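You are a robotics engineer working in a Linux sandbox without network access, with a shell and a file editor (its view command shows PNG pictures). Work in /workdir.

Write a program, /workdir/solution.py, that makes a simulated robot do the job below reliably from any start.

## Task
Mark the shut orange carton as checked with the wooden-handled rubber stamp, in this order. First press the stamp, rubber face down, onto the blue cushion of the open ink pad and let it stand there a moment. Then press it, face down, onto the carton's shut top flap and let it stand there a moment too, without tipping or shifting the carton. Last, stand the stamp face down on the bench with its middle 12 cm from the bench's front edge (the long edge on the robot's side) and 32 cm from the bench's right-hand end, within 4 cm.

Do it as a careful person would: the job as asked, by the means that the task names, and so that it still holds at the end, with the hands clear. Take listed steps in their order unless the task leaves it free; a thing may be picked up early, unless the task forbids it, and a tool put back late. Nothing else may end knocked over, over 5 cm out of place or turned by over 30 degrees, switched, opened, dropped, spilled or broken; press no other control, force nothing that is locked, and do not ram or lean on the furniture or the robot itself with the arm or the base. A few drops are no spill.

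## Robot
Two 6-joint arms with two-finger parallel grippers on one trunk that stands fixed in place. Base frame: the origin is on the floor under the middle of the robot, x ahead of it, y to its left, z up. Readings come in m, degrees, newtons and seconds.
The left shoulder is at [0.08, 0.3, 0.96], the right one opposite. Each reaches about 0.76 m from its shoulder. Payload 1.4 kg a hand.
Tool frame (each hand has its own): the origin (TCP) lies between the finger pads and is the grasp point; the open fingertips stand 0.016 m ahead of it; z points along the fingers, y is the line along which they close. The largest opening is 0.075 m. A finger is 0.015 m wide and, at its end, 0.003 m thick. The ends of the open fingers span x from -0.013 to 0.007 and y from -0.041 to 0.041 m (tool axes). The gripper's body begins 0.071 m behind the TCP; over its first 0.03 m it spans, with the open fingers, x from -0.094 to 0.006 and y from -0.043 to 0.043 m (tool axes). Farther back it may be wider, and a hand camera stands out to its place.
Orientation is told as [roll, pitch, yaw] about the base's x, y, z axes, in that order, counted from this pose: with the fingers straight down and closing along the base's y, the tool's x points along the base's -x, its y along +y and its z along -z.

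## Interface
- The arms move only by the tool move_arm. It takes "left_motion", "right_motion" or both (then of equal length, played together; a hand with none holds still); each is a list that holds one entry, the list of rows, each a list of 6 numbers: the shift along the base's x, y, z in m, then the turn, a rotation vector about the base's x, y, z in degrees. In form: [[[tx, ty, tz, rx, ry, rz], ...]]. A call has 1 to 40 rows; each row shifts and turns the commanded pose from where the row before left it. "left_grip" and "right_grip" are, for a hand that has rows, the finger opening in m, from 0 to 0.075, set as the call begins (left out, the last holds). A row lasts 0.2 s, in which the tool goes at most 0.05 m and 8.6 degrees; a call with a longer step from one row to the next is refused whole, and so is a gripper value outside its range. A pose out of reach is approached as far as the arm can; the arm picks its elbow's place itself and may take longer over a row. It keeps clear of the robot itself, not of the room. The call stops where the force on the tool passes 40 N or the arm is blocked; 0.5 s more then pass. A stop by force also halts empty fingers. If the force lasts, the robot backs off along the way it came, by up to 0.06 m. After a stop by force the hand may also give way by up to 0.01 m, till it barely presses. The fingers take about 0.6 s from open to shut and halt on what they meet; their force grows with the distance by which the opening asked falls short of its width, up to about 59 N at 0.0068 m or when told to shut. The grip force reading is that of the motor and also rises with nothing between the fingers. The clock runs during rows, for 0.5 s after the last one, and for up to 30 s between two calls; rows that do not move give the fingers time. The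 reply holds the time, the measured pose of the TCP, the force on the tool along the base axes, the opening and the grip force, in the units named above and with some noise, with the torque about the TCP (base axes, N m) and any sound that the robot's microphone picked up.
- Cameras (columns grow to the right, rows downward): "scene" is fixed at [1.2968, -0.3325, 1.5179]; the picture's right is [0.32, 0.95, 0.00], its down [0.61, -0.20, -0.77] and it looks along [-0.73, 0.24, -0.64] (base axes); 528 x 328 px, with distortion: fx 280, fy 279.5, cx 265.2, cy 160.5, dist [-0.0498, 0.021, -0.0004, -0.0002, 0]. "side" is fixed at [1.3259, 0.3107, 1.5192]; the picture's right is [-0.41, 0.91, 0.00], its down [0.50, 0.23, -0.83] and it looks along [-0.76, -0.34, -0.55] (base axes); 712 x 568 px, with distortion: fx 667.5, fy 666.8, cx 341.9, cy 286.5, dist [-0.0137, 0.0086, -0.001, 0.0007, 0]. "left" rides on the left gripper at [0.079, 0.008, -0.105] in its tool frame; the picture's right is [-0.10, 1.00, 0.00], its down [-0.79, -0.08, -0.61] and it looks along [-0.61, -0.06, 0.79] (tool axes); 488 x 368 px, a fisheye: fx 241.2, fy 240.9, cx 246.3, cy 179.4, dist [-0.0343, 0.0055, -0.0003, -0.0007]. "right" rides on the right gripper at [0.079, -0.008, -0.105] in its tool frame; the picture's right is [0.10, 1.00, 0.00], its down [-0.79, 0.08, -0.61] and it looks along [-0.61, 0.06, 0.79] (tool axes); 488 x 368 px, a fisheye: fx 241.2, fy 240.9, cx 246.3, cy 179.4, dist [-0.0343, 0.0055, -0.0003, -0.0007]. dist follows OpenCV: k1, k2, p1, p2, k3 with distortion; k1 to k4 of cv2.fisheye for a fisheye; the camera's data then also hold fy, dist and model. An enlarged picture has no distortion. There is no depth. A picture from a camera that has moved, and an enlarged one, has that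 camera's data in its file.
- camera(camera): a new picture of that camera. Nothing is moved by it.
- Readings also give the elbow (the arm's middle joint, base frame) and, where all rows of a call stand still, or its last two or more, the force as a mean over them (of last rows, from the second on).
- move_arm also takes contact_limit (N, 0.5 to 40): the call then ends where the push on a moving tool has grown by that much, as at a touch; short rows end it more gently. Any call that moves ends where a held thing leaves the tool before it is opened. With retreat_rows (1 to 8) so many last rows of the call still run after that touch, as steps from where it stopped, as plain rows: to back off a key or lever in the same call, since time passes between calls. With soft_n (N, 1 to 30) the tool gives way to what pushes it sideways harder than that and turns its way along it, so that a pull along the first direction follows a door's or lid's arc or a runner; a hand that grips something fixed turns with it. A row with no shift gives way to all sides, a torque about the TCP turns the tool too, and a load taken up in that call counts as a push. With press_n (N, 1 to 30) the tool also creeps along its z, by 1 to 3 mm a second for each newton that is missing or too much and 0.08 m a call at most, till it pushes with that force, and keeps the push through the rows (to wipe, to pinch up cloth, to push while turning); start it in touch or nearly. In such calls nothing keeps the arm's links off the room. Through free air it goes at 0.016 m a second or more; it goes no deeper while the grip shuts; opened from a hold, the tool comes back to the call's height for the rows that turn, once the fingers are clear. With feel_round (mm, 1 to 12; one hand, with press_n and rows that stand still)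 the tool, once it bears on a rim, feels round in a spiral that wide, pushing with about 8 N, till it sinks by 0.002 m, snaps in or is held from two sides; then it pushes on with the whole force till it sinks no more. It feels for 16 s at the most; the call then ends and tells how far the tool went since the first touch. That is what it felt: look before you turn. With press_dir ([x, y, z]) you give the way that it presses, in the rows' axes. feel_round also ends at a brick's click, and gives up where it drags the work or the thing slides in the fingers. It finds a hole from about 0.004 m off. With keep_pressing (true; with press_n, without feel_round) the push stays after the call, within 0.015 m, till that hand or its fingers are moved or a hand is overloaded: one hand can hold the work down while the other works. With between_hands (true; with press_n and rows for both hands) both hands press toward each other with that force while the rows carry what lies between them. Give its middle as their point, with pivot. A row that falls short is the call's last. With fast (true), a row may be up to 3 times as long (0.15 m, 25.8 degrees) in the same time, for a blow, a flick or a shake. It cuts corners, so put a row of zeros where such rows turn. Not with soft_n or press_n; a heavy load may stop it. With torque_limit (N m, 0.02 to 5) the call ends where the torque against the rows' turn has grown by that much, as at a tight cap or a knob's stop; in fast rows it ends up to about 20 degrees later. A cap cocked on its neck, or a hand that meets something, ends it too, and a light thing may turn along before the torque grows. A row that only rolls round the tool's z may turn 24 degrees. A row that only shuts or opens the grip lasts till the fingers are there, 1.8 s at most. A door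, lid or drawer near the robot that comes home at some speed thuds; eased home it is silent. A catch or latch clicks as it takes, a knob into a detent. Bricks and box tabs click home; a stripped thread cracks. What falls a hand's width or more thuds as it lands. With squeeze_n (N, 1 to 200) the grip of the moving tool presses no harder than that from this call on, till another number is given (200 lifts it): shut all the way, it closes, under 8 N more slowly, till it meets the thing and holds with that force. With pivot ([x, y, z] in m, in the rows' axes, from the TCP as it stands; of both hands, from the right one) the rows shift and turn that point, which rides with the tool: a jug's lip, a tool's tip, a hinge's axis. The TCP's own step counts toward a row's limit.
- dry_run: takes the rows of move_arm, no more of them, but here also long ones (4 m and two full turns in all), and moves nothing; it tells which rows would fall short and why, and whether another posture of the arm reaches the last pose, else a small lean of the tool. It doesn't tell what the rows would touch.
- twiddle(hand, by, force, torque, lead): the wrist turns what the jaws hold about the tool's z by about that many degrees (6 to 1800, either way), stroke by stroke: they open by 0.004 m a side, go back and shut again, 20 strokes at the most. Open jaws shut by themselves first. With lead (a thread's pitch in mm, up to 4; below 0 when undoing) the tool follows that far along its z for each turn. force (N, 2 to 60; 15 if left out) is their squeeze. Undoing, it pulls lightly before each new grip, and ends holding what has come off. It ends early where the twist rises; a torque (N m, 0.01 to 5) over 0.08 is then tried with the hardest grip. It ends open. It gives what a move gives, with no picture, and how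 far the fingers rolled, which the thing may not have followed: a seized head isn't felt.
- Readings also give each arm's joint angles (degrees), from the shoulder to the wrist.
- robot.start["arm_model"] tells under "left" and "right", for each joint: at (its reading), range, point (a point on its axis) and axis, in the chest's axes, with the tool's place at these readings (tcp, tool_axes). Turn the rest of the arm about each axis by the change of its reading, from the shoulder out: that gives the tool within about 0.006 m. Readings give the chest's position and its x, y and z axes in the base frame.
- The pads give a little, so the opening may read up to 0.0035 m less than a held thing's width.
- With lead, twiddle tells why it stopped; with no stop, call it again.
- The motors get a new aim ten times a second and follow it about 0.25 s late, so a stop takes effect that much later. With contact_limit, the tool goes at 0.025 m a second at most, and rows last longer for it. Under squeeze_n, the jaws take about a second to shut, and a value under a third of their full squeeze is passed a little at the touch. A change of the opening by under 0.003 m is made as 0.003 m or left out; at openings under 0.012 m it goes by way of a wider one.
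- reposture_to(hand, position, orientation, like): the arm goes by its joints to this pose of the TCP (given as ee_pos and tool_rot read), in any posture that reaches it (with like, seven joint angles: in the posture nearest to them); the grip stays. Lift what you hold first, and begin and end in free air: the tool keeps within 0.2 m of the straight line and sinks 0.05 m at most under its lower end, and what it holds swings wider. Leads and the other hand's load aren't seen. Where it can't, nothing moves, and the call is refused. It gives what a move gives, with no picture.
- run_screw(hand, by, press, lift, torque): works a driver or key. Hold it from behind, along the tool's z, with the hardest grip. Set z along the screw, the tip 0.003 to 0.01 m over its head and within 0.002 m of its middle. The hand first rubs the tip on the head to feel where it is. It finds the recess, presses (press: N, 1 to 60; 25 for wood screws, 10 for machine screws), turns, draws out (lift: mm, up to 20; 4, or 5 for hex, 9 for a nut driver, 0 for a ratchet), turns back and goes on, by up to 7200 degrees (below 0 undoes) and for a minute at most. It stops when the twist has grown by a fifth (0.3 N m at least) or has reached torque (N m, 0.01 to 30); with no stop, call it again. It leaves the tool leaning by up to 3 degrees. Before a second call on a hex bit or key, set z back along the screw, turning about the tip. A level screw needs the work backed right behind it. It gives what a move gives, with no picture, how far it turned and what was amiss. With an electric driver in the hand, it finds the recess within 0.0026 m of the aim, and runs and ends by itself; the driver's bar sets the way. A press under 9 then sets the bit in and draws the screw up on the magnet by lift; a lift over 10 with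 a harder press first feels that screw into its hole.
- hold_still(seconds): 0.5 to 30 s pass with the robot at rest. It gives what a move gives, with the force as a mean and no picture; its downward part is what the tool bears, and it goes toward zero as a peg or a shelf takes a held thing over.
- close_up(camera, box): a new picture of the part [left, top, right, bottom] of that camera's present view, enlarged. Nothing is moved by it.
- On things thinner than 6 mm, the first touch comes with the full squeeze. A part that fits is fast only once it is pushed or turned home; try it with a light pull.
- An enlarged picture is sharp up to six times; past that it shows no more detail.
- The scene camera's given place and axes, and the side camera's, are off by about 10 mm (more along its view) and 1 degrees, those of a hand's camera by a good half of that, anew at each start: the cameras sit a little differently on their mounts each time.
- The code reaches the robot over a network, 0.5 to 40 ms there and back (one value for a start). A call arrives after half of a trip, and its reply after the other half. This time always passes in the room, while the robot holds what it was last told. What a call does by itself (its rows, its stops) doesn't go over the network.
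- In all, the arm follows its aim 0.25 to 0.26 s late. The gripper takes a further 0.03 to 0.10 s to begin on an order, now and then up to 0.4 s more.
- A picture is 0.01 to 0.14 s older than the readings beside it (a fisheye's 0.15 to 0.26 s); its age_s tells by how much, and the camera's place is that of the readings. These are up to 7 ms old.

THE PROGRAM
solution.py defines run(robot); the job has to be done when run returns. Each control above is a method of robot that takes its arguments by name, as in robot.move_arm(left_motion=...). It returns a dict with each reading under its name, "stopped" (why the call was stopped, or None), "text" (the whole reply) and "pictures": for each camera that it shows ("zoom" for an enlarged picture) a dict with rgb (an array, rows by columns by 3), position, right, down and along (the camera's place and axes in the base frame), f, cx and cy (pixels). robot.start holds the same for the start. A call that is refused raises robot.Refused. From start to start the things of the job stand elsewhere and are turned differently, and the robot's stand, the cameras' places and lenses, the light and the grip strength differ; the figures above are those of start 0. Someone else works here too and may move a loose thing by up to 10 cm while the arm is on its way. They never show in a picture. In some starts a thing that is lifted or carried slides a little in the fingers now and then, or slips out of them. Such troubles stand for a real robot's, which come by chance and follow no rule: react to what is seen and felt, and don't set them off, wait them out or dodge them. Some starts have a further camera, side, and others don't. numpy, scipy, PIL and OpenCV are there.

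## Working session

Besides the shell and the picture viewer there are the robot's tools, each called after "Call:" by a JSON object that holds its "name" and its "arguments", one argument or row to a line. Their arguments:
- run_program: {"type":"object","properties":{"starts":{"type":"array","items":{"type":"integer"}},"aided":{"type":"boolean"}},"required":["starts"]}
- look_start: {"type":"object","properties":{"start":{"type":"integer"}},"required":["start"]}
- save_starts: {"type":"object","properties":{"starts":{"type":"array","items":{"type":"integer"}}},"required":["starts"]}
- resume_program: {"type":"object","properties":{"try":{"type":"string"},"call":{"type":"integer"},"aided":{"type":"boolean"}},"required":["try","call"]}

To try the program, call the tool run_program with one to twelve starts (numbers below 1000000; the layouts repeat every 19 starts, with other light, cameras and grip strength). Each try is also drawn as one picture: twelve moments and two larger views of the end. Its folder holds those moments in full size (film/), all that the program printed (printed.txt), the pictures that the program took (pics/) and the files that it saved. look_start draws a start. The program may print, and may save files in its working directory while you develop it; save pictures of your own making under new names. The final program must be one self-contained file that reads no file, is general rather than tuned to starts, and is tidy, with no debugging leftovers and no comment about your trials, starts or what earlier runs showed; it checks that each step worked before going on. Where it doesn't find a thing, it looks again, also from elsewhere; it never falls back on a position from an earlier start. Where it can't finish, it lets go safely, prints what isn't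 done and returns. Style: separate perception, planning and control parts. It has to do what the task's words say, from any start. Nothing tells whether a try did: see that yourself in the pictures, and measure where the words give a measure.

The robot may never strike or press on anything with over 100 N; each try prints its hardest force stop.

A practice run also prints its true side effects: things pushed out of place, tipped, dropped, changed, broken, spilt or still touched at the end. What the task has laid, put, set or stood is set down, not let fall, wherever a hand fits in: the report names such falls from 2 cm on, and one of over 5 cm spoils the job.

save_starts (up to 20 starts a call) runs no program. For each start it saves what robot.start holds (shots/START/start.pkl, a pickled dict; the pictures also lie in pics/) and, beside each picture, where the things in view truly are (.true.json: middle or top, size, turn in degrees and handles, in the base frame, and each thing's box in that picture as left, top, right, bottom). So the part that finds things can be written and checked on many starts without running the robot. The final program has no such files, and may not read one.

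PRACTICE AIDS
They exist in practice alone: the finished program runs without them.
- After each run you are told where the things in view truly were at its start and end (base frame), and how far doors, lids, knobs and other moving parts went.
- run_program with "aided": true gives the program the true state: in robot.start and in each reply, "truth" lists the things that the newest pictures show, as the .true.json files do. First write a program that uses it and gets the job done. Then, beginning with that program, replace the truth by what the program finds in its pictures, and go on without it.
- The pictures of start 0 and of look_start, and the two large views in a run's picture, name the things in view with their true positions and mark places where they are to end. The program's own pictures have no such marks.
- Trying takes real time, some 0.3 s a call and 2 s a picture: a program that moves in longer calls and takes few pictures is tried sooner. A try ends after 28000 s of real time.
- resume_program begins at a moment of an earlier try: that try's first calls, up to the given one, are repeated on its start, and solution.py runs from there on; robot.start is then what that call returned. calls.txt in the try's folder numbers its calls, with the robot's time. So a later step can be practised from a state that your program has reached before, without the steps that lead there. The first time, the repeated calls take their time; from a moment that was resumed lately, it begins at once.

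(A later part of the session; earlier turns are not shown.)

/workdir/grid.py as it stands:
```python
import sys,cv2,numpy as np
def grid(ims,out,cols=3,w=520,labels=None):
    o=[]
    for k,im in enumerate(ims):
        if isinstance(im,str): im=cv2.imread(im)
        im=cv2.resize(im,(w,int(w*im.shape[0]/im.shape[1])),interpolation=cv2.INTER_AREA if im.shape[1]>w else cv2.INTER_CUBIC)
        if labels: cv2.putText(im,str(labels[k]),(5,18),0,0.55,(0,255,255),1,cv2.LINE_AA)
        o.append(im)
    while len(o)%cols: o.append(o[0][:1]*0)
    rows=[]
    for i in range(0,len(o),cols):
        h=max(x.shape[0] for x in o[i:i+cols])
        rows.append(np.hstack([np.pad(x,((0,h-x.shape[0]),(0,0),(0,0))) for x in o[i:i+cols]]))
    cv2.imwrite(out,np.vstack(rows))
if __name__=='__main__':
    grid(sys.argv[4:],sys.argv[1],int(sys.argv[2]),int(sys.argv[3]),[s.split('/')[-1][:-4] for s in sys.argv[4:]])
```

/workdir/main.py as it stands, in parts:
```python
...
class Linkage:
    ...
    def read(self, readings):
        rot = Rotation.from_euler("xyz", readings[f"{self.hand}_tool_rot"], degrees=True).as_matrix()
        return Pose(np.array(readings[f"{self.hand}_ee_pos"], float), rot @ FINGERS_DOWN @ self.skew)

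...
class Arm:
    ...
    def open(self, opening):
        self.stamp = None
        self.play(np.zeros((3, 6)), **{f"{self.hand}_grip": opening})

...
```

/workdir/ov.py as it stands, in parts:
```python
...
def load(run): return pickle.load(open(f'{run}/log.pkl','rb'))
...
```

```bash
cd /workdir && cat src/b_perception.py
```

```text
# ======================================================================================
# Perception
# ======================================================================================

FINGERTIPS = np.array([[0.006, -0.0388, 0.0138], [0.006, 0.0388, 0.0138]])   # open, in tool axes
FISHEYE_RIM = 1.03                                   # angle from the optical axis
FIT_SCALES = (40, 20, 10, 5, 3, 2, 1.5, 1.2, 1.2, 1.2)   # pixels, coarse to fine
FAIR_FIT, GOOD_FIT = 0.53, 0.62                      # shares of the stamp's outline that lie on edges


def gripper_parts(opening):
    """The convex parts of the gripper that its own camera sees, in tool axes."""
    sections = ((0.016, (-0.01, 0.005), 0.003), (-0.03, (-0.025, 0.007), 0.012), (-0.071, (-0.05, 0.007), 0.028))
    finger = np.array([[x, opening / 2 + y, z] for z, xs, thickness in sections for x in xs for y in (0, thickness)])
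    return [finger, finger * [1, -1, 1], box(0.05, 0.05, -0.12, -0.066) - [0.044, 0, 0]]


def camera_pose(data):
    axes = np.array([data["right"], data["down"], data["along"]], float).T
    return Pose(np.array(data["position"], float), Rotation.from_matrix(axes).as_matrix())


class Picture:
    """One picture with its lens and its camera's pose; a hand camera's also has the tool's pose."""

    def __init__(self, data, pose=None, hand=None, tool=None):
        self.rgb = np.asarray(data["rgb"])
        self.size = np.array(self.rgb.shape[1::-1])
        self.focal = np.array([data["f"], data.get("fy", data["f"])])
        self.centre = np.array([data["cx"], data["cy"]])
        self.fisheye = data.get("model") == "fisheye"
        self.dist = np.array(data.get("dist", np.zeros(5)), float)
        self.pose = pose or camera_pose(data)
        self.hand, self.tool = hand, tool
        self.hidden = np.zeros(self.rgb.shape[:2], np.uint8)
        self.colour = self.white_balanced()
        self.hsv = cv2.cvtColor(self.colour, cv2.COLOR_RGB2HSV)
        self.tones = np.sqrt(self.colour)
        self.masks = {}

    def white_balanced(self):
        colour = cv2.GaussianBlur(self.rgb.astype(np.float32) / 255, (0, 0), 0.6)
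        _, saturation, value = cv2.split(cv2.cvtColor(colour, cv2.COLOR_RGB2HSV))
        grey = colour[(saturation < 0.2) & (value > 0.1) & (value < 0.9)]
        cast = np.median(grey[:, 0] / grey[:, 2]) if len(grey) > 500 else 1.0
        return colour * np.array([cast ** -0.5, 1, cast ** 0.5], np.float32)

    def bend(self, squared):
        """Radial distortion, by the square of the angle (fisheye) or of the radius."""
        terms = self.dist[::-1] if self.fisheye else self.dist[[4, 1, 0]]
        return np.polyval(np.r_[terms, 1], squared)

    def pixels(self, local):
        """Where points given in the camera's axes show, and whether they do."""
        across = np.maximum(np.linalg.norm(local[..., :2], axis=-1), 1e-9)
        angle = np.arctan2(across, local[..., 2])
        radius = np.minimum(angle, 1.5) if self.fisheye else np.tan(np.minimum(angle, 1.2))
        uv = local[..., :2] * (radius * self.bend(radius ** 2) / across)[..., None] * self.focal + self.centre
        inside = ((uv >= 1) & (uv <= self.size - 2)).all(-1)
        return uv, inside & (angle < (FISHEYE_RIM if self.fisheye else 1.2))

    def project(self, points):
        return self.pixels(self.pose.local(points))

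    def rays(self, uv):
        """Directions, in the camera's axes, through these pixels."""
        flat = (np.asarray(uv, float) - self.centre) / self.focal
        bent = np.maximum(np.linalg.norm(flat, axis=-1, keepdims=True), 1e-9)
        radius = bent
        for _ in range(8):
            radius = bent / self.bend(radius ** 2)
        angle = radius if self.fisheye else np.arctan(radius)
        return np.concatenate([flat / bent * np.sin(angle), np.cos(angle)], -1)

    def sample(self, layer, local):
        """A layer's values at points given in the camera's axes, and whether they are in plain view."""
        uv, seen = self.pixels(local)
        column, row = np.moveaxis(np.clip(np.rint(uv), 0, self.size - 1).astype(int), -1, 0)
        return layer[row, column], seen & (self.hidden[row, column] == 0)

    def silhouette(self, parts, pose, grow=0):
        drawn = np.zeros_like(self.hidden)
        for part in parts:
            local = self.pose.local(pose.place(part))
            local[:, 2] = np.maximum(local[:, 2], 0.01)
            ring = local[cv2.convexHull((local[:, :2] / local[:, 2:]).astype(np.float32), returnPoints=False)[:, 0]]
            ring = np.linspace(ring, np.roll(ring, -1, 0), 6, axis=1).reshape(-1, 3)
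            cv2.fillPoly(drawn, [np.rint(self.pixels(ring)[0]).astype(np.int32)], 1)
        return cv2.dilate(drawn, np.ones((2 * grow + 1,) * 2, np.uint8))

    def hide(self, parts, pose):
        self.hidden |= self.silhouette(parts, pose, grow=3)

    def hide_spheres(self, centres, radii):
        local = self.pose.local(centres)
        sizes = 1.25 * self.focal[0] * radii / np.linalg.norm(local, axis=1)
        for (u, v), size, depth in zip(self.pixels(local)[0], sizes, local[:, 2]):
            if depth > 0.03:
                cv2.circle(self.hidden, (int(u), int(v)), int(size), 1, -1)

    def mask(self, shape):
        """Pixels in the shape's colour, ending where that colour has faded by half."""
        if shape not in self.masks:
            hue, saturation, _ = cv2.split(self.hsv)
            strength = np.abs(self.colour[..., 0] - self.colour[..., 2])
            glare = self.rgb[..., 0] > 245                 # there, orange and wood look yellower and paler
            rough = ((hue > shape.hues[0]) & (hue < shape.hues[1] + 14 * glare)
                     & (saturation > shape.saturation - 0.08 * glare) & (strength > 0.03)).astype(np.uint8)
            near = np.ones((5, 5), np.uint8)
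            strong = strength > 0.5 * cv2.dilate(strength * rough, near)
            trimmed = cv2.erode(rough, near) | (rough & strong)
            self.masks[shape] = cv2.morphologyEx(trimmed, cv2.MORPH_OPEN, np.ones((3, 3), np.uint8))
        return self.masks[shape]

    def patches_at(self, shape, pose, grow):
        """The patches in the shape's colour that lie mostly where the shape would show."""
        count, labels = cv2.connectedComponents(self.mask(shape))
        inside = np.bincount(labels[self.silhouette(shape.parts, pose, grow) > 0], minlength=count)
        chosen = inside > np.maximum(0.3 * np.bincount(labels.ravel()), 8)
        chosen[0] = False
        return chosen[labels]

    def bare_bench(self):
        """Pixels that show the dark mat or the dull green top."""
        hue, saturation, value = cv2.split(cv2.GaussianBlur(self.hsv, (0, 0), 0.8))
        green = (hue > 110) & (hue < 190) & (saturation > 0.12)
        ground = self.sample(value, self.pose.local(bench_grid(0.02, USUAL_BENCH_HEIGHT)))
        usual = np.percentile(ground[0][ground[1]], 35) if ground[1].any() else 0.25
        return (green & (value < 2.1 * usual) & (saturation < 0.6)) | ((saturation < 0.3) & (value < 1.7 * usual))


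def bench_grid(step, height):
    x, y = (np.arange(low, high, step) for low, high in WORK_AREA.T)
    return np.stack(np.broadcast_arrays(x[:, None], y[None, :], height), -1)


def outside_hull(corners, points):
    """Signed distances of points in a plane from the convex hull of the corners."""
    ring = corners[cv2.convexHull(corners.astype(np.float32), returnPoints=False)[:, 0]]
    sides = np.roll(ring, -1, 0) - ring
    normals = sides[:, ::-1] * [1, -1] / (np.linalg.norm(sides, axis=1)[:, None] + 1e-12)
    return (points @ normals.T - (normals * ring).sum(1)).max(1)


class Outline:
    """The edge of a coloured patch, to which a shape can be fitted."""

    def __init__(self, picture, shape, patch):
        self.picture, self.shape, self.patch = picture, shape, patch
        framed = np.pad(patch, 1)
        uv = np.vstack([np.argwhere(framed[:, 1:] != framed[:, :-1]) - [1, 0.5],
                        np.argwhere(framed[1:] != framed[:-1]) - [0.5, 1]])[:, ::-1]
        rays = picture.rays(uv)
        ahead = unit(rays.mean(0))
        right = unit(np.cross([0, 1, 0], ahead))
        self.axes = np.array([right, np.cross(ahead, right), ahead])
        points = self.flatten(rays)
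        usable = picture.sample(patch, rays)[1]
        if len(shape.parts) == 1:
            usable &= outside_hull(points, points) > -2.5
        self.points = points[usable][::1 + usable.sum() // 150]

    def flatten(self, local):
        local = local @ self.axes.T
        return self.picture.focal[0] * local[:, :2] / np.maximum(local[:, 2:], 1e-3)

    def misfit(self, pose, camera=None):
        """How far, in pixels, each edge point lies outside the shape at this pose."""
        seen = (camera or self.picture.pose).inverse() @ pose
        return np.min([outside_hull(self.flatten(seen.place(part)), self.points) for part in self.shape.parts], 0)

    def score(self, pose):
        """0 to 1: how well the shape at this pose explains the patch."""
        drawn = (self.picture.silhouette(self.shape.parts, pose) > 0) & (self.picture.hidden == 0)
        if drawn.sum() < 30 or self.patch[drawn].mean() < self.shape.fill:
            return 0.0
        misfit = self.misfit(pose)
        slack = 0.8 + 0.012 * np.sqrt(drawn.sum())
        return max(0.0, np.mean(np.abs(misfit) < slack) - 2 * np.mean(misfit > 2.5 * slack))


def outline_of(picture, shape, patch):
    outline = Outline(picture, shape, patch) if patch.sum() >= 30 else None
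    return outline if outline and len(outline.points) >= 20 else None


def robust_fit(misfit, spread, scales=FIT_SCALES):
    """Parameters, of prior mean 0, that bring the misfit down. Points inside a shape count less."""
    spread = np.asarray(spread, float)
    x = np.zeros(len(spread))
    for scale in scales:
        now = misfit(x)
        slopes = np.array([misfit(x + step) - now for step in 1e-4 * np.eye(len(x))]).T / 1e-4
        weights = 0.5 / max(1, scale / 3) / (1 + (now / np.where(now > 0, 2 * scale, scale)) ** 2)
        normal = slopes.T @ (weights[:, None] * slopes) + np.diag(spread ** -2)
        x -= np.linalg.solve(normal, slopes.T @ (weights * now) + x / spread ** 2)
    return x


def fit_pose(outline, guess, shift, lean, yaw, scales=FIT_SCALES):
    """The pose near a guess that fits an outline; shift, lean and yaw are the guess's uncertainties."""
    middle = guess.place(outline.shape.middle)

    def varied(x):
        return guess.turned(x[:3], middle).shifted(x[3:])

    spread = np.r_[lean, lean, yaw, np.broadcast_to(shift, 3)]
    return varied(robust_fit(lambda x: outline.misfit(varied(x)), spread, scales))


def outline_near(picture, shape, guess, shift):
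    """The outline of the patches in the shape's colour that lie within about a shift of a guess, or None."""
    distance = np.linalg.norm(guess.place(shape.middle) - picture.pose.pos)
    grow = int(np.clip(picture.focal[0] * shift / distance, 3, 30))
    return outline_of(picture, shape, picture.patches_at(shape, guess, grow))


def track(picture, shape, guess, shift, lean, yaw):
    """The shape's pose near where it is expected, or None if the picture doesn't bear that out."""
    best, best_score = None, 0.55
    rough = outline_near(picture, shape, guess, shift)
    for scales in (FIT_SCALES[3:], FIT_SCALES) if rough else ():
        pose = fit_pose(rough, guess, shift, lean, yaw, scales)
        outline = outline_near(picture, shape, pose, 0)
        if outline:
            pose = fit_pose(outline, pose, shift, lean / 2, yaw, FIT_SCALES[5:])
            score = outline.score(pose)
            if score > best_score:
                best, best_score = pose, score
    return best


def stamp_contour(picture, pose):
    """Points of the stamp, in its own axes, along its outline in plain view, with the outline's normals."""
    seen = picture.pose.inverse() @ pose
    flat = [local[:, :2] / np.maximum(local[:, 2:], 0.01) for local in map(seen.place, STAMP_SOLID)]
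    points, normals = [], []
    for i, part in enumerate(STAMP_SOLID):
        order = cv2.convexHull(flat[i].astype(np.float32), returnPoints=False)[:, 0]
        order = np.r_[order, order[0]]
        along = picture.focal[0] * np.r_[0, np.cumsum(np.linalg.norm(np.diff(flat[i][order], axis=0), axis=1))]
        ring = np.array([np.interp(np.arange(0, along[-1] + 4, 2.5) % along[-1], along, c) for c in part[order].T]).T
        local = seen.place(ring)
        uv, _ = picture.pixels(local)
        shows = picture.sample(picture.hidden, local)[1]
        for j in set(range(len(STAMP.parts))) - {i}:
            shows &= picture.focal[0] * outside_hull(flat[j], local[:, :2] / np.maximum(local[:, 2:], 0.01)) > 1
        points.append(ring[1:-1][shows[1:-1]])
        normals.append(unit((uv[2:] - uv[:-2])[:, ::-1] * [1, -1] + 1e-9)[shows[1:-1]])
    return np.vstack(points), np.vstack(normals)


def nearest_edges(picture, uv, normals, reach):
    """How far along each normal the likeliest edge of the picture lies, and how clear it is (0 to 1)."""
    offsets = np.arange(-2.5 * reach - 1.5, 2.5 * reach + 1.6, 0.5)
    across = (uv[:, None] + offsets[:, None] * normals[:, None]).astype(np.float32)
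    tones = cv2.remap(picture.tones, across[..., 0], across[..., 1], cv2.INTER_LINEAR, borderMode=cv2.BORDER_REPLICATE)
    contrast = np.linalg.norm(tones[:, 4:] - tones[:, :-4], axis=-1)
    before, here, after = contrast[:, :-2], contrast[:, 1:-1], contrast[:, 2:]
    places = offsets[3:-3] + 0.25 * (after - before) / np.maximum(2 * here - before - after, 1e-6)
    clear = np.where((here >= before) & (here > after), here ** 2 / (here ** 2 + 0.06 ** 2), 0)
    best = np.arange(len(uv)), (clear * np.exp(-0.5 * (offsets[3:-3] / reach) ** 2)).argmax(1)
    return np.where(clear[best] > 0, places[best], 0), clear[best]


def snap_stamp(picture, varied, spread, x):
    """From x on, the parameters of varied that lay the stamp's outline on the picture's edges, and how well."""
    for reach in (6, 4, 3, 2, 1.5, 1.5):
        points, normals = stamp_contour(picture, varied(x))
        if len(points) < 25:
            return x, 0.0
        uv = picture.project(varied(x).place(points))[0]
        offsets, clear = nearest_edges(picture, uv, normals, reach)
        slopes = np.array([((picture.project(varied(x + step).place(points))[0] - uv) * normals).sum(1)
                           for step in 1e-4 * np.eye(6)]).T / 1e-4
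        weights = clear / (1 + (2 * offsets / reach) ** 2) / reach ** 2
        normal = slopes.T @ (weights[:, None] * slopes) + np.diag(spread ** -2)
        x = x + np.linalg.solve(normal, slopes.T @ (weights * offsets) - x / spread ** 2)
    handle = picture.pose.local(varied(x).place(np.linspace(0.35 * KNOB, 0.85 * KNOB)))
    wood, in_view = picture.sample(picture.mask(STAMP), handle)
    return x, np.mean(clear * np.exp(-0.5 * offsets ** 2)) * (in_view.any() and wood[in_view].mean() > 0.6)


def track_stamp(picture, guess, turns, shifts, axes=np.eye(3)):
    """The stamp's pose, and how well it fits, near a guess that is uncertain by so much in these axes.

    This goes by the picture's edges: seen from close by, label and ink break up the wood's colour.
    """
    knob = guess.place(KNOB)
    spread = np.r_[turns, shifts]

    def varied(x):
        return guess.turned(axes @ x[:3], knob).shifted(axes @ x[3:])

    def best_of(starts):
        return max((snap_stamp(picture, varied, spread, x) for x in starts), key=lambda fit: fit[1])

    outline = outline_near(picture, STAMP, guess, max(shifts))
    by_colour = [robust_fit(lambda x: outline.misfit(varied(x)), spread)] if outline else []
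    best, score = best_of([np.zeros(6)] + by_colour)
    scatter = np.random.default_rng(0)
    for _ in range(4):
        if score < GOOD_FIT:
            best, score = best_of([best, *scatter.normal(0, 0.8 * spread, (12, 6))])
    best, score = best_of([best, *(best + 0.004 * np.vstack([np.eye(6)[3:], -np.eye(6)[3:]]))])
    return varied(best), score


def find_standing_stamp(picture, guess, shift):
    pose, score = track_stamp(picture, guess, np.array([2, 2, 7]) * DEG, [shift] * 3)
    return pose if score > FAIR_FIT else None


def find_held_stamp(picture, guess):
    """The held stamp's pose or None. If it has slid, then most likely round the line between the finger pads."""
    pose, score = track_stamp(picture, guess, np.array([3, 3, 3]) * DEG, [0.004, 0.002, 0.004], picture.tool.rot)
    if score < GOOD_FIT:
        slid = track_stamp(picture, guess, np.array([7, 22, 7]) * DEG, [0.006, 0.002, 0.006], picture.tool.rot)
        pose, score = slid if slid[1] > score + 0.03 else (pose, score)
    return pose if score > FAIR_FIT else None


@dataclass
class Sighting:
    outline: Outline
    pose: Pose
    rest: Pose
    score: float

    @property
    def middle(self):
        return self.pose.place(self.outline.shape.middle)


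def detect(picture, shape, height):
    """All that looks like the shape at rest on a bench of this height, anywhere in the picture."""
    joined = cv2.morphologyEx(picture.mask(shape), cv2.MORPH_CLOSE, np.ones((5, 5), np.uint8))
    count, labels, stats, centres = cv2.connectedComponentsWithStats(joined)
    sightings = []
    for label in 1 + np.argsort(-stats[1:count, cv2.CC_STAT_AREA])[:8]:
        ray = picture.pose.rot @ picture.rays(centres[label])
        outline = outline_of(picture, shape, (labels == label) & (picture.mask(shape) > 0))
        if outline is None or ray[2] > -0.15:
            continue
        for rest in shape.rests:
            middle = picture.pose.pos + ray * (height + rest.place(shape.middle)[2] - picture.pose.pos[2]) / ray[2]
            extent = np.linalg.norm(np.ptp(outline.points, axis=0)) * np.linalg.norm(middle - picture.pose.pos)
            extent /= picture.focal[0] * np.linalg.norm(np.ptp(np.vstack(shape.parts), axis=0))
            if 0.25 < extent < 1.5 and ((middle[:2] > WORK_AREA[0]) & (middle[:2] < WORK_AREA[1])).all():
                sightings += sight(outline, rest, middle)
    return sightings


def sight(outline, rest, middle):
    """The best fit of an outline's shape, resting so and turned any way, near this point."""
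    shape, tried = outline.shape, []
    spread = ((0.08, 0.08, 0.015), 2.5 * DEG, 1.0)
    for yaw in np.arange(0, 180 if rest.lean < 0.1 else 360, 45) * DEG:
        rot = spin("z", yaw) @ rest.rot
        pose = fit_pose(outline, Pose(middle - rot @ shape.middle, rot), *spread, FIT_SCALES[2:7])
        tried.append((np.minimum(np.abs(outline.misfit(pose)), 4).mean(), pose))
    pose = min(tried, key=lambda entry: entry[0])[1]
    whole = outline_of(outline.picture, shape, outline.picture.patches_at(shape, pose, 4))
    if whole is None:
        return []
    pose = fit_pose(whole, pose, *spread, FIT_SCALES[4:])
    score = whole.score(pose)
    plausible = abs(pose.place(shape.middle)[2] - middle[2]) < 0.07 and pose.rot[2] @ rest.rot[2] > np.cos(25 * DEG)
    return [Sighting(whole, pose, rest, score)] if score > 0.5 and plausible else []


def agreeing(sightings):
    """The largest set of sightings, one a picture, that put the thing in one place; the best first."""
    def weight(sighting):
        return sighting.score ** 3 * min(1.0, np.sqrt(sighting.outline.patch.sum() / 400))

    def same(one, other):
        return one.rest is other.rest and np.linalg.norm(one.middle - other.middle) < 0.08

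    groups = []
    for seed in sightings:
        members = sorted((other for other in sightings if same(seed, other)), key=weight)
        groups.append(sorted({id(s.outline.picture): s for s in members}.values(), key=weight, reverse=True))
    return max(groups, key=lambda group: sum(map(weight, group)), default=[])


def at_rest(group, height):
    """The pose of a thing exactly at rest where these sightings, the best first, put it."""
    best, middle = group[0], group[0].outline.shape.middle
    left_over = best.pose.rot @ best.rest.rot.T
    rot = spin("z", np.arctan2(left_over[1, 0], left_over[0, 0])) @ best.rest.rot
    place = np.r_[np.median([s.middle[:2] for s in group], 0), height + best.rest.place(middle)[2]]
    return Pose(place - rot @ middle, rot)


def adjust(pictures, groups, height, skew_spread):
    """Fit the things, the bench's height and the cameras' errors to all sightings at once.

    The pictures' poses are corrected in place. Returns the things' poses, the bench's height and,
    for each hand, the turn (in tool axes) by which it truly stands off the pose that was assumed.
    """
    starts = {shape: at_rest(group, height) for shape, group in groups.items()}
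    spread = [0.03] + [skew_spread] * 6 + [0.1, 0.1, 0.5] * len(groups)
    for picture in pictures:
        spread += [0.5 * DEG] * 3 + [0.004] * 3 if picture.hand else [1.0 * DEG] * 3 + [0.01] * 3

    def unpack(x):
        skews = dict(zip(HANDS, x[1:7].reshape(2, 3)))
        things = {shape: pose.turned(yaw * UP, pose.place(shape.middle)).shifted([dx, dy, x[0]])
                  for (shape, pose), (dx, dy, yaw) in zip(starts.items(), x[7:7 + 3 * len(starts)].reshape(-1, 3))}
        cameras = {}
        for picture, error in zip(pictures, x[7 + 3 * len(starts):].reshape(-1, 6)):
            skew = picture.tool.rot @ skews[picture.hand] if picture.hand else 0
            pivot = (picture.tool or picture.pose).pos
            cameras[picture] = picture.pose.turned(error[:3] + skew, pivot).shifted(error[3:])
        return things, skews, cameras

    def misfit(x):
        things, _, cameras = unpack(x)
        return np.concatenate([s.outline.misfit(things[shape], cameras[s.outline.picture])
                               for shape, group in groups.items() for s in group])

    x = robust_fit(misfit, spread)
    things, skews, cameras = unpack(x)
    for picture, pose in cameras.items():
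        picture.pose = pose
    return things, height + x[0], skews


def find_corner(pictures, height, inside):
    """The bench's front right corner (x runs back, y runs left), or None; inside is a point on the bench."""
    step = 0.003
    grid = bench_grid(step, height)
    edges = np.zeros((2,) + grid.shape[:2])
    for picture in pictures:
        local = picture.pose.local(grid)
        light, seen = picture.sample(np.log(picture.colour[..., 1] + 0.02), local)
        bare = picture.sample(picture.bare_bench(), local)[0] & seen
        for axis in (0, 1):
            rise = np.roll(light, 1, axis) - np.roll(light, -1, axis)
            valid = np.roll(bare, -3, axis) & np.roll(bare, -8, axis) & np.roll(seen, 2, axis)
            edges[axis] += np.clip(rise, -0.4, 0.4) * valid
    edges = ndimage.gaussian_filter(edges, (0, 1, 1))
    outward = np.arange(-0.45, -0.02, step)
    along = (np.arange(-0.05, 0.4, 0.01), np.arange(-0.1, 0.15, 0.005))
    best, best_strength = None, 0.0
    for yaw in np.arange(-20, 20.1, 0.5) * DEG:
        frame = level_pose([inside[0], inside[1], height], yaw)
        found, strengths = [], []
        for axis in (0, 1):
            lines = outward[:, None, None] * frame.rot[:2, axis] + along[axis][:, None] * frame.rot[:2, 1 - axis]
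            cells = np.moveaxis((frame.pos[:2] + lines - WORK_AREA[0]) / step, -1, 0)
            profile = ndimage.map_coordinates(edges[axis], cells, order=1).mean(1)
            found.append(outward[profile.argmax()])
            strengths.append(profile.max())
        if min(strengths) > 0.15 and sum(strengths) > best_strength:
            best, best_strength = Pose(frame.place(found + [0]), frame.rot), sum(strengths)
    return best


class Clutter:
    """Room above the bench that no picture shows to be empty, as a field of distances."""
    STEP = 0.01
    TALLEST = 0.14

    def __init__(self, pictures, height):
        self.origin = np.r_[WORK_AREA[0], height]
        levels = np.arange(0, 2 * self.TALLEST, self.STEP)
        voxels = bench_grid(self.STEP, height)[:, :, None] + levels[:, None] * UP
        taken = np.broadcast_to(levels <= self.TALLEST, voxels.shape[:3]).copy()
        for picture in pictures:
            low = picture.bare_bench() | (picture.mask(CUSHION) > 0) | (picture.mask(STAMP) > 0)
            low = cv2.morphologyEx(low.astype(np.uint8), cv2.MORPH_CLOSE, np.ones((3, 3), np.uint8))
            clear, seen = picture.sample(cv2.erode(low, np.ones((3, 3), np.uint8)), picture.pose.local(voxels))
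            taken &= ~(seen & (clear > 0))
        standing = np.logical_and.accumulate(taken[:, :, 1:], axis=2)
        standing = ndimage.binary_opening(np.dstack([standing[:, :, :1], standing]), np.ones((2, 1, 1)))
        self.field = ndimage.distance_transform_edt(~standing) * self.STEP

    def distance(self, points):
        cells = np.moveaxis((points - self.origin) / self.STEP, -1, 0)
        return ndimage.map_coordinates(self.field, cells, order=1, mode="nearest")


def find_mount(picture, given):
    """A hand camera's true pose on its tool, from the open fingertips against something bright, or None."""
    grey = cv2.GaussianBlur(picture.rgb.astype(np.float32).mean(2), (0, 0), 1)
    dark = (grey < (np.median(grey) + np.percentile(grey, 3)) / 2).astype(np.uint8)
    count, labels, stats, centres = cv2.connectedComponentsWithStats(dark)
    fingers = [i for i in range(1, count) if stats[i, cv2.CC_STAT_AREA] > 0.01 * dark.size
               and 0 < stats[i, cv2.CC_STAT_TOP] and (labels[-1] == i).any()]
    if len(fingers) != 2:
        return None
    tips = []
    for label in sorted(fingers, key=lambda i: centres[i, 0]):
        rows, columns = np.nonzero(labels == label)
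        tips.append([columns[rows <= rows.min() + 4].mean(), rows.min()])
    across = [np.eye(3) - np.outer(ray, ray) for ray in picture.rays(tips) @ given.rot.T]
    place = np.linalg.solve(sum(across), sum(a @ tip for a, tip in zip(across, FINGERTIPS)))
    miss = max(np.linalg.norm(a @ (tip - place)) for a, tip in zip(across, FINGERTIPS))
    return Pose(place, given.rot) if miss < 0.0015 and np.linalg.norm(place - given.pos) < 0.035 else None
```

```bash
cd /workdir && cat devrun.py summ.py calls.py ov.py && ls runs | tail -20 && cat runs/014_start56/trace.txt | tail -60
```

```text
"""Development wrapper: logs calls, prints beliefs against the truth (aided)."""
import pickle, time, traceback, numpy as np, cv2
import main as m
np.set_printoptions(precision=1,suppress=True,linewidth=170)
class Tap:
    def __init__(s,robot): s._r=robot; s.start=robot.start; s.Refused=robot.Refused; s.log=[]; s.truth=None; s.n=0; s.t=0
    def __getattr__(s,name):
        f=getattr(s._r,name)
        def g(**k):
            r=f(**k); s.n+=1; s.log.append((name,k,r)); s.t=r.get('time_s',s.t)
            if r.get('stopped'): s.both('STOPPED',r['stopped'][:110])
            for line in r['text'].split('\n'):
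                if 'sound' in line.lower() or 'heard' in line.lower(): s.both('SOUND',line[:100])
            if r.get('truth') and r.get('pictures'): s.truth=r['truth']
            return r
        return g
def tr(tap,name,key):
    T=tap.truth; T=T.get('things',[]) if isinstance(T,dict) else (T or [])
    for t in T:
        if t['name']==name and key in t: return t
def run(robot,save=True,hook=None):
    tap=Tap(robot); job=m.Job(tap); marks=[]
    out=open('trace.txt','w',buffering=1)
    def say(*a): print(f'[{tap.n:3d} {tap.t:5.1f}]',*a,file=out)
    def both(*a): say(*a); print(f'[{tap.n}]',*a)
    m.print=both; tap.both=both
    def wrap(owner,name,after):
        f=getattr(owner,name)
        def g(*a,**k):
            r=f(*a,**k); after(r,*a,**k); return r
        setattr(owner,name,g)
    def desc(L,t): return f"{L.hand} tilt {np.degrees(np.arccos(-t.rot[2,2])):.0f} q {np.round(L.solve(t)/m.DEG)}"
    wrap(m,'choose_grasp',lambda r,*a:say('grasp',r and (desc(r[0],r[1]),round(float(r[2]),1))))
    wrap(m,'choose_placing',lambda r,sc,st,Ls,L,ih:say('placing',r and (r[0].task[:9],100*r[1].pos,desc(L,r[1]@ih.inverse()),round(float(r[2]),1))))
    last=[0]
    def on_snap(r,*a): last[0]=max(last[0],r[1])
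    wrap(m,'track_stamp',on_snap)
    def on_track(r,pic,shape,guess,*a):
        marks.append(dict(n=tap.n,shape=shape.name,guess=(guess.pos,guess.rot),cam=(pic.pose.pos,pic.pose.rot),tool=(pic.tool.pos,pic.tool.rot),hidden=np.packbits(pic.hidden),seen=r and (r.pos,r.rot),args=a))
        sc,last[0]=last[0],0
        if r is None: say('  track',shape.name,'NONE',round(float(sc),2)); return
        if shape is not m.STAMP: o=m.outline_near(pic,shape,r,0); sc=o.score(r) if o else 0
        x=''
        t=tr(tap,*{'stamp':('rubber stamp','centre'),'ink pad':('ink pad','top'),'carton':('fan carton','centre')}[shape.name])
        if t:
            c=r.place({'stamp':[0,0,.039],'ink pad':[0,0,0],'carton':[0,0,-.095]}[shape.name])
            x=f"| vs truth {1000*(c-t.get('centre',t.get('top')))} yaw {(r.yaw/m.DEG-t['yaw']+90)%180-90:.0f} truetilt {t.get('tilt')}"
        if shape is m.STAMP: x+=f" knob {1000*pic.tool.local(r.place(m.KNOB))}"
        say('  track',shape.name,'d',1000*(r.pos-guess.pos),'rot',m.turn_vector(r.rot@guess.rot.T)/m.DEG,'lean',round(r.lean/m.DEG,1),'sc',round(float(sc),2),x)
    wrap(m,'track',on_track)
    wrap(m,'find_held_stamp',lambda r,p,g:on_track(r,p,m.STAMP,g,'held'))
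    wrap(m,'find_standing_stamp',lambda r,p,g,s:on_track(r,p,m.STAMP,g,s))
    def on_survey(r,j):
        sc=j.scene; say('survey h',round(sc.height,4),'corner',1000*sc.corner.pos[:2],round(sc.corner.yaw/m.DEG,1),{s.name:(1000*p.pos[:2],round(p.yaw/m.DEG),round(p.lean/m.DEG)) for s,p in sc.things.items()},[m.turn_vector(L.skew)/m.DEG for L in j.linkages])
    wrap(m.Job,'survey',on_survey)
    wrap(m,'agreeing',lambda r,*a:len(r)<3 and say('few sightings',len(r),r and r[0].outline.shape.name))
    wrap(m,'find_mount',lambda r,p,g:say('mount',r and 1000*(r.pos-g.pos)))
    f=m.Arm.bears
    def bears(a):
        p=a.tool@a.stamp; r=f(a); q=a.tool@a.stamp; say('  bears',r,'from',1000*p.pos,'lean',round(p.lean/m.DEG,1),'moved',1000*(q.pos-p.pos),a.readings[a.hand+'_force']); return r
    m.Arm.bears=bears
    w=m.Arm.wait
    def wait(a,s):
        w(a,s); say('  wait F',a.readings.get(a.hand+'_mean force'),'tcp',1000*a.tool.pos,'w',a.opening)
    m.Arm.wait=wait
    wrap(m.Arm,'shut',lambda r,a:say('  shut',a.opening,a.readings[a.hand+'_gripper_force'],'knob in tool',1000*a.tool.local(job.scene.things[m.STAMP].place(m.KNOB))))
    if hook: hook(job,tap,both)
    t0=time.process_time()
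    try: job.run()
    except Exception: both(traceback.format_exc())
    both('END t',tap.t,'cpu',round(time.process_time()-t0,1))
    if save: pickle.dump(dict(start=robot.start,log=tap.log,marks=marks),open('log.pkl','wb'))
import sys,re,pickle,numpy as np
np.set_printoptions(precision=0,suppress=True,linewidth=200)
def T(r):
    t=r.get('truth') or []; return t.get('things',[]) if isinstance(t,dict) else t
for run in sys.argv[1:]:
    tr=open(run+'/trace.txt').read().split('\n'); D=pickle.load(open(run+'/log.pkl','rb'))
    sc={k:[float(re.search(r' sc ([\d.]+)',l)[1]) for l in tr if 'track '+k in l and ' sc ' in l] for k in ('stamp','ink pad','carton')}
    known={}; first={}; stood=[]; moved=set()
    for n,(name,k,r) in enumerate([('',{},D['start'])]+D['log']):
        if not r.get('pictures'): continue
        for t in T(r):
            key={('rubber stamp','centre'):'s',('ink pad','top'):'p',('fan carton','centre'):'c',('packing bench','top'):'b'}.get((t['name'],'centre' if 'centre' in t else 'top'))
            if key:
                p=np.array(t.get('centre',t.get('top')))
                if key in 'pc' and key in known and np.linalg.norm(known[key]-p)>.0015: moved.add(f'{key}@{n}:{1000*np.linalg.norm(known[key]-p):.0f}')
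                known[key]=p
        if n>1 and D['log'][n-2][0]=='hold_still' and 's' in known:
            s=known['s']; ref=known.get('c') if s[2]>.9 else known.get('p') if s[2]>.806 else known['b']+[-.23,0,0]
            stood.append(('C' if s[2]>.9 else 'P' if s[2]>.806 else 'B')+str(1000*(s-ref)[:2]))
    F=[re.search(r'F \[.*, (.*?)\]',l)[1] for l in tr if 'wait F' in l and float(l.split()[-1])<.04]
    slides=[l.split()[0].strip('[') or l.split()[1] for l in tr if 'track stamp d' in l and False]
    held=[k for k in D['marks'] if k['args']==('held',) and k['seen']]
    jumps=[f"{k['n']}:{1000*np.linalg.norm(k['seen'][0]-k['guess'][0]):.0f}mm/{np.degrees(np.arccos(min(1,(np.trace(k['seen'][1]@k['guess'][1].T)-1)/2))):.0f}" for k in held if np.linalg.norm(k['seen'][0]-k['guess'][0])>.0045]
    print(run[5:],'min sc',[min(v,default=None) for v in sc.values()],'none',sum('NONE' in l for l in tr),'few',sum('few' in l for l in tr),'mount',sum('mount None' in l for l in tr),' '.join(stood),'F',F,'bears',''.join('TF'['bears False' in l] for l in tr if 'bears' in l),'jumps',jumps,sorted(moved),'side' in D['start']['pictures'])
import sys,pickle,numpy as np, main as m
np.set_printoptions(precision=1,suppress=True,linewidth=190)
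D=pickle.load(open(f'{sys.argv[1]}/log.pkl','rb')); lo,hi=int(sys.argv[2]),int(sys.argv[3])
for n,(name,k,r) in enumerate(D['log'],1):
    if lo<=n<=hi:
        h='right' if 'right_motion' in k or k.get('hand')=='right' or (len(sys.argv)>4) else 'left'
        if h+'_ee_pos' not in r: print(n,name,k); continue
        rows=np.array(k.get(h+'_motion',[[[0]*6]])[0]); s=rows.sum(0)
        print(n,name,len(rows),1000*s[:3],s[3:],k.get(h+'_grip',''),'->',r['time_s'],1000*np.array(r[h+'_ee_pos']),r[h+'_tool_rot'],r[h+'_joint angles'],r[h+'_force'],r[h+'_gripper_width'],r['stopped'] or '')
"""overlay of tracks: ov.py run:n run:n ..."""
import sys,pickle,numpy as np,cv2, main as m
from grid import grid
def load(run): return pickle.load(open(f'{run}/log.pkl','rb'))
def pic_of(D,k):
    data=list(D['log'][k['n']-1][2]['pictures'].values())[0]; P=m.Picture(data,m.Pose(*k['cam']),'left',m.Pose(*k['tool']))
    P.hidden=np.unpackbits(k['hidden'])[:P.hidden.size].reshape(P.hidden.shape); return P
SH={s.name:s for s in m.SHAPES}
def outline(im,P,sh,pose,col):
    for part in sh.parts:
        loc=P.pose.local(pose.place(part)); ring=loc[cv2.convexHull((loc[:,:2]/loc[:,2:]).astype(np.float32),returnPoints=False)[:,0]]
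        ring=np.linspace(ring,np.roll(ring,-1,0),8,axis=1).reshape(-1,3)
        cv2.polylines(im,[np.rint(2*P.pixels(ring)[0]+.5).astype(np.int32)],True,col,1)
if __name__=='__main__':
    L=[];lab=[]
    for a in sys.argv[1:]:
        run,ns=a.split(':'); D=load('runs/'+run)
        for n in map(int,ns.split(',')):
            im=cv2.resize(list(D['log'][n-1][2]['pictures'].values())[0]['rgb'][:,:,::-1],None,fx=2,fy=2,interpolation=cv2.INTER_CUBIC)
            for k in D['marks']:
                if k['n']!=n: continue
                P=pic_of(D,k); sh=SH[k['shape']]; pose=m.Pose(*(k['seen'] or k['guess']))
                outline(im,P,sh,pose,(0,255,0) if k['seen'] else (0,0,255))
                if sh is not m.STAMP:
                    p=P.patches_at(sh,pose,3).astype(np.uint8); e=cv2.resize(p,None,fx=2,fy=2,interpolation=0); e=(e-cv2.erode(e,np.ones((3,3),np.uint8)))>0; im[e]=(255,0,255)
            L.append(im); lab.append(f'{run} {n}')
    grid(L,'v/a.png',2 if len(L)<5 else 3,800 if len(L)<5 else 600,lab)
010_start15
011_start15
011_start2
012_start11
012_start4
012_start6
013_start22
013_start24
013_start25
013_start28
013_start30
013_start31
014_start41
014_start45
014_start48
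014_start51
014_start54
014_start55
014_start56
014_start57
[ 38  77.2]   track ink pad d [-1.  -0.6  0. ] rot [-0.6 -1.5 -0.1] lean 1.6 sc 1.0 | vs truth [ 5.  -4.2  3.5] yaw 0 truetilt None
[ 44  89.0]   bears True from [631.6 -30.7 780.3] lean 0.4 moved [-0.6 -0.3 -2.6] [5.1, -2.6, 4.2]
[ 46  93.2]   wait F [-1.48, 0.91, 6.78] tcp [628.1 -28.9 832. ] w 0.0294
[ 49  99.4]   wait F [-2.1, 1.1, 0.62] tcp [629.3 -28.4 835.1] w 0.0522
[ 50  99.4]   track stamp d [ 3.  -1.3 -0.5] rot [-0.3 -2.1 -0.8] lean 2.1 sc 0.59 | vs truth [ 3.8 -3.1  4.2] yaw -2 truetilt 0 knob [-6.6 -1.2 -1.1]
[ 50  99.4] grasp ('left tilt 47 q [30. 64. 49. 18. 88. -0.]', 2.1)
[ 55 109.5]   shut 0.0301 36.2 knob in tool [-4.5 -0.1  3.3]
[ 57 111.0]   track stamp d [ 0.4 -1.   0.1] rot [-0.5  0.5  0.1] lean 1.9 sc 0.64 | vs truth [ 4.7 -2.6  6.2] yaw -2 truetilt 2 knob [-5.7  0.1  3.7]
[ 57 111.0] placing ('stamp the', array([ 45.4, -16.1,  95. ]), 'left tilt 47 q [50. 44. 47. 41. 92.  3.]', 2.0)
[ 59 117.2]   track stamp d [-0.1  0.6  0.2] rot [ 1.2 -0.6  1.9] lean 1.5 sc 0.63 | vs truth [ 2.  -6.9  4.6] yaw 0 truetilt 1 knob [-5.8 -0.9  3.6]
[ 59 117.2]   track carton d [ 0.3 -8.9  4.8] rot [-0.4 -1.2  3.7] lean 1.3 sc 0.93 | vs truth [  6.4 -10.8   5.2] yaw -86 truetilt 0
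[ 61 121.4]   track stamp d [ 0.4 -1.2 -0.1] rot [0.1 0.6 0.6] lean 1.0 sc 0.6 | vs truth [ 3.  -8.6  5.3] yaw 1 truetilt 0 knob [-6.8 -1.1  4.9]
[ 61 121.4]   track carton d [-1.3  2.2  0.6] rot [-1.1 -0.3 -1.1] lean 1.2 sc 0.93 | vs truth [ 3.5 -9.7  5.9] yaw -87 truetilt 0
[ 67 132.7]   bears True from [ 453.8 -167.7  958.5] lean 0.2 moved [-1.   0.7 -2.6] [3.4, -4.6, 7.1]
[ 69 137.1]   wait F [-3.51, 3.41, 5.07] tcp [ 447.8 -160.4 1014.8] w 0.0301
[ 72 143.3]   wait F [1.61, -2.24, 1.66] tcp [ 447.7 -160.6 1015.1] w 0.0522
[ 73 143.3]   track stamp d [-2.1  2.7  0.1] rot [0.2 0.2 1.8] lean 0.3 sc 0.7 | vs truth [ 2.  -4.2  5.2] yaw 3 truetilt 0 knob [-7.2 -1.   1.1]
[ 73 143.3] grasp ('left tilt 48 q [50. 45. 44. 42. 89.  2.]', 0.3)
[ 75 148.8]   shut 0.0301 35.8 knob in tool [-7.5 -0.9  1.3]
[ 77 151.6]   track stamp d [ 1.2 -3.3  0.1] rot [-4.4 -3.2 -1.9] lean 0.8 sc 0.64 | vs truth [ 0.7 -3.6  3.5] yaw 1 truetilt 0 knob [-5.5 -0.8 -1. ]
[ 77 151.6] placing ('stand the', array([38.8, -0. , 76. ]), 'left tilt 42 q [ 38.  25. 121.  -8.  75. -14.]', 0.3)
[ 78 158.1] SOUND heard: thud, thud
[ 80 159.4]   track stamp d [ 17.3 -27.2   9.1] rot [-27.5 -16.7   2.5] lean 32.1 sc 0.61 | vs truth [-0.4 -6.5  3.9] yaw 2 truetilt 29 knob [-4.5 -0.8 -1.3]
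[ 82 167.8]   track stamp d [-0.5  0.7  0.6] rot [ 0.7  1.1 -2.3] lean 1.4 sc 0.78 | vs truth [-1.  -6.9 -0.7] yaw 1 truetilt 3 knob [-4.9 -0.3 -1.8]
[ 86 173.5]   bears False from [389.5   0.1 771.7] lean 0.1 moved [-3.6  1.6 -8.1] [-0.5, 0.5, 0.6]
[ 90 178.3]   bears True from [387.6   0.8 761.9] lean 0.3 moved [-0.4  0.1 -2.4] [2.4, -1.6, 4.7]
[ 93 183.3]   wait F [1.49, -1.1, 0.59] tcp [385.6   4.5 818.9] w 0.0518
[ 94 183.3]   track stamp d [ 0.2 -0.3  0.1] rot [-1.5 -1.4  0.2] lean 2.1 sc 0.82 | vs truth [-0.3 -5.2  0.2] yaw 1 truetilt 0 knob [-2.7 -0.8 -3.4]
[109 210.6] few sightings 0 []
[129 246.9] few sightings 0 []
[129 246.9] Setback: can't see the carton.
[141 270.7] few sightings 1 carton
[161 307.0] few sightings 0 []
[161 307.0] Setback: can't see the carton.
[173 330.8] few sightings 0 []
[193 367.1] few sightings 0 []
[193 367.1] Setback: can't see the carton.
[205 388.8] few sightings 1 carton
[225 425.4] few sightings 0 []
[225 425.4] Setback: can't see the carton.
[237 449.6] few sightings 0 []
[257 485.4] few sightings 0 []
[257 485.4] Setback: can't see the carton.
[269 508.5] few sightings 0 []
[289 542.7] few sightings 0 []
[289 542.7] Setback: can't see the carton.
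[301 566.9] few sightings 0 []
[321 603.8] few sightings 0 []
[321 603.8] Setback: can't see the carton.
[333 627.6] few sightings 0 []
[353 664.0] few sightings 0 []
[353 664.0] Setback: can't see the carton.
[365 688.2] few sightings 0 []
[385 724.4] few sightings 0 []
[385 724.4] Setback: can't see the carton.
[397 748.2] few sightings 0 []
[417 784.6] few sightings 0 []
[417 784.6] Setback: can't see the carton.
[417 784.6] Not done: stand the stamp at its place on the bench.
[417 784.6] END t 784.6 cpu 165.6
```

```bash
cd /workdir && cat > troute.py <<'EOF'
import sys,pickle,numpy as np, main as m
np.set_printoptions(precision=0,suppress=True,linewidth=190)
run,n=sys.argv[1],int(sys.argv[2])
D=pickle.load(open(f'runs/{run}/log.pkl','rb'))
import calls
EOF
python calls.py runs/014_start56 73 82; python - <<'EOF'
import pickle,numpy as np
np.set_printoptions(precision=0,suppress=True,linewidth=190)
for run,n in (('014_start56',78),('014_start55',None),('014_start45',None),('014_start51',None),('014_start48',None)):
    D=pickle.load(open(f'/workdir/runs/{run}/log.pkl','rb'))
    if n is None:
        tr=open(f'/workdir/runs/{run}/trace.txt').read().split('\n')
        l=[x for x in tr if "placing ('stand the" in x][0]; n=int(l[1:4])+1
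    name,k,r=D['log'][n-1]
    h='left' if 'left_motion' in k else 'right'
    rows=np.array(k[h+'_motion'][0])
    print(run,n,h,'before',1000*np.array(D['log'][n-3][2][h+'_ee_pos']),'shut at',1000*np.array(D['log'][n-4][2][h+'_ee_pos']),'after',1000*np.array(r[h+'_ee_pos']))
    print((1000*np.cumsum(rows[:,:3],0))[1::2].T)
EOF
```

```text
73 camera {'camera': 'left'}
74 move_arm 2 [ 0.8 -1.2  3.8] [-0.6 -0.3 -0.1]  -> 145.9 [ 447.8 -160.7 1015. ] [-2.8, -48.4, -47.3] [49.5, 45.0, 0.0, 44.9, 41.7, 88.8, 1.4] [-1.1, 2.4, -0.1] 0.0522 
75 move_arm 8 [0. 0. 0.] [0. 0. 0.] 0.0 -> 148.8 [ 447.4 -160.4 1015. ] [-2.8, -48.2, -47.3] [49.5, 45.0, 0.0, 44.8, 41.9, 88.8, 1.4] [-2.2, 2.0, -1.1] 0.0301 
76 move_arm 10 [-16.6  19.3 -37.5] [10.1  8.5  0.1]  -> 151.6 [ 441.1 -153.7 1013.6] [-2.8, -42.3, -47.5] [49.5, 54.4, 0.0, 24.3, 59.0, 88.5, 1.4] [4.1, -4.5, 7.5] 0.0298 
77 camera {'camera': 'left'}
78 move_arm 20 [ -44.4  144.3 -109.1] [-7. -4. -9.]  -> 158.1 [387.1   4.  871.1] [-2.3, -42.8, -56.7] [37.9, 18.2, 0.0, 117.1, 4.1, 75.1, -14.1] [0.5, -1.0, 1.6] 0.0298 
79 move_arm 4 [ -1.4  -1.1 -28.6] [-0.1 -0.  -0.5]  -> 159.4 [386.    3.4 842.8] [-2.0, -43.0, -57.5] [38.1, 21.6, 0.0, 120.0, -2.5, 74.9, -14.6] [0.1, 0.1, 1.9] 0.0298 
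80 camera {'camera': 'left'}
81 move_arm 17 [0.8 2.1 3.8] [28.  17.  -2.5]  -> 167.8 [386.3   3.9 845.2] [-2.5, -10.9, -59.7] [41.8, 42.4, 0.0, 76.4, 51.6, 84.3, -17.6] [-4.3, 3.7, -0.8] 0.0298 
82 camera {'camera': 'left'}
014_start56 78 left before [ 441. -154. 1014.] shut at [ 447. -160. 1015.] after [387.   4. 871.]
[[  -5.  -20.  -41.  -32.  -31.  -44.  -39.  -41.  -44.  -44.]
 [   6.   23.   48.   71.  107.  144.  140.  142.  144.  144.]
 [   1.    5.   13.   25.   23.   10.  -43.  -83. -106. -109.]]
014_start55 108 left before [ 453. -155. 1012.] shut at [ 455. -159. 1012.] after [386.   9. 868.]
[[  -5.  -18.  -38.  -34.  -29.  -41.  -54.  -51.  -53.  -56.  -56.]
 [   6.   21.   44.   61.   88.  122.  148.  145.  146.  149.  149.]
 [   1.    5.   12.   23.   28.   20.   -1.  -50.  -88. -108. -111.]]
014_start45 82 left before [ 503. -158. 1007.] shut at [ 505. -162. 1005.] after [436.   4. 868.]
[[ -4. -16. -34. -42. -32. -34. -48. -43. -38. -41. -47. -52. -52.]
 [  4.  16.  35.  54.  76. 107. 143. 144. 141. 143. 147. 150. 151.]
 [  1.   4.   9.  26.  55.  78.  91.  49.  -4. -48. -79. -96. -98.]]
014_start51 112 left before [ 494. -161. 1018.] shut at [ 498. -165. 1019.] after [436.   2. 888.]
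[[  -4.  -16.  -34.  -39.  -30.  -33.  -46.  -42.  -37.  -40.  -46.  -51.  -52.]
 [   5.   17.   37.   57.   79.  111.  147.  150.  146.  148.  152.  156.  156.]
 [   1.    3.    8.   24.   52.   74.   84.   43.   -9.  -54.  -86. -103. -105.]]
014_start48 79 left before [ 448. -157. 1014.] shut at [ 452. -162. 1014.] after [383.   6. 866.]
[[  -4.  -16.  -34.  -40.  -33.  -38.  -49.  -39.  -38.  -42.  -48.  -51.]
 [   5.   19.   41.   61.   85.  117.  146.  138.  137.  141.  145.  147.]
 [   1.    4.   11.   29.   56.   74.   71.   15.  -36.  -77. -102. -111.]]
```

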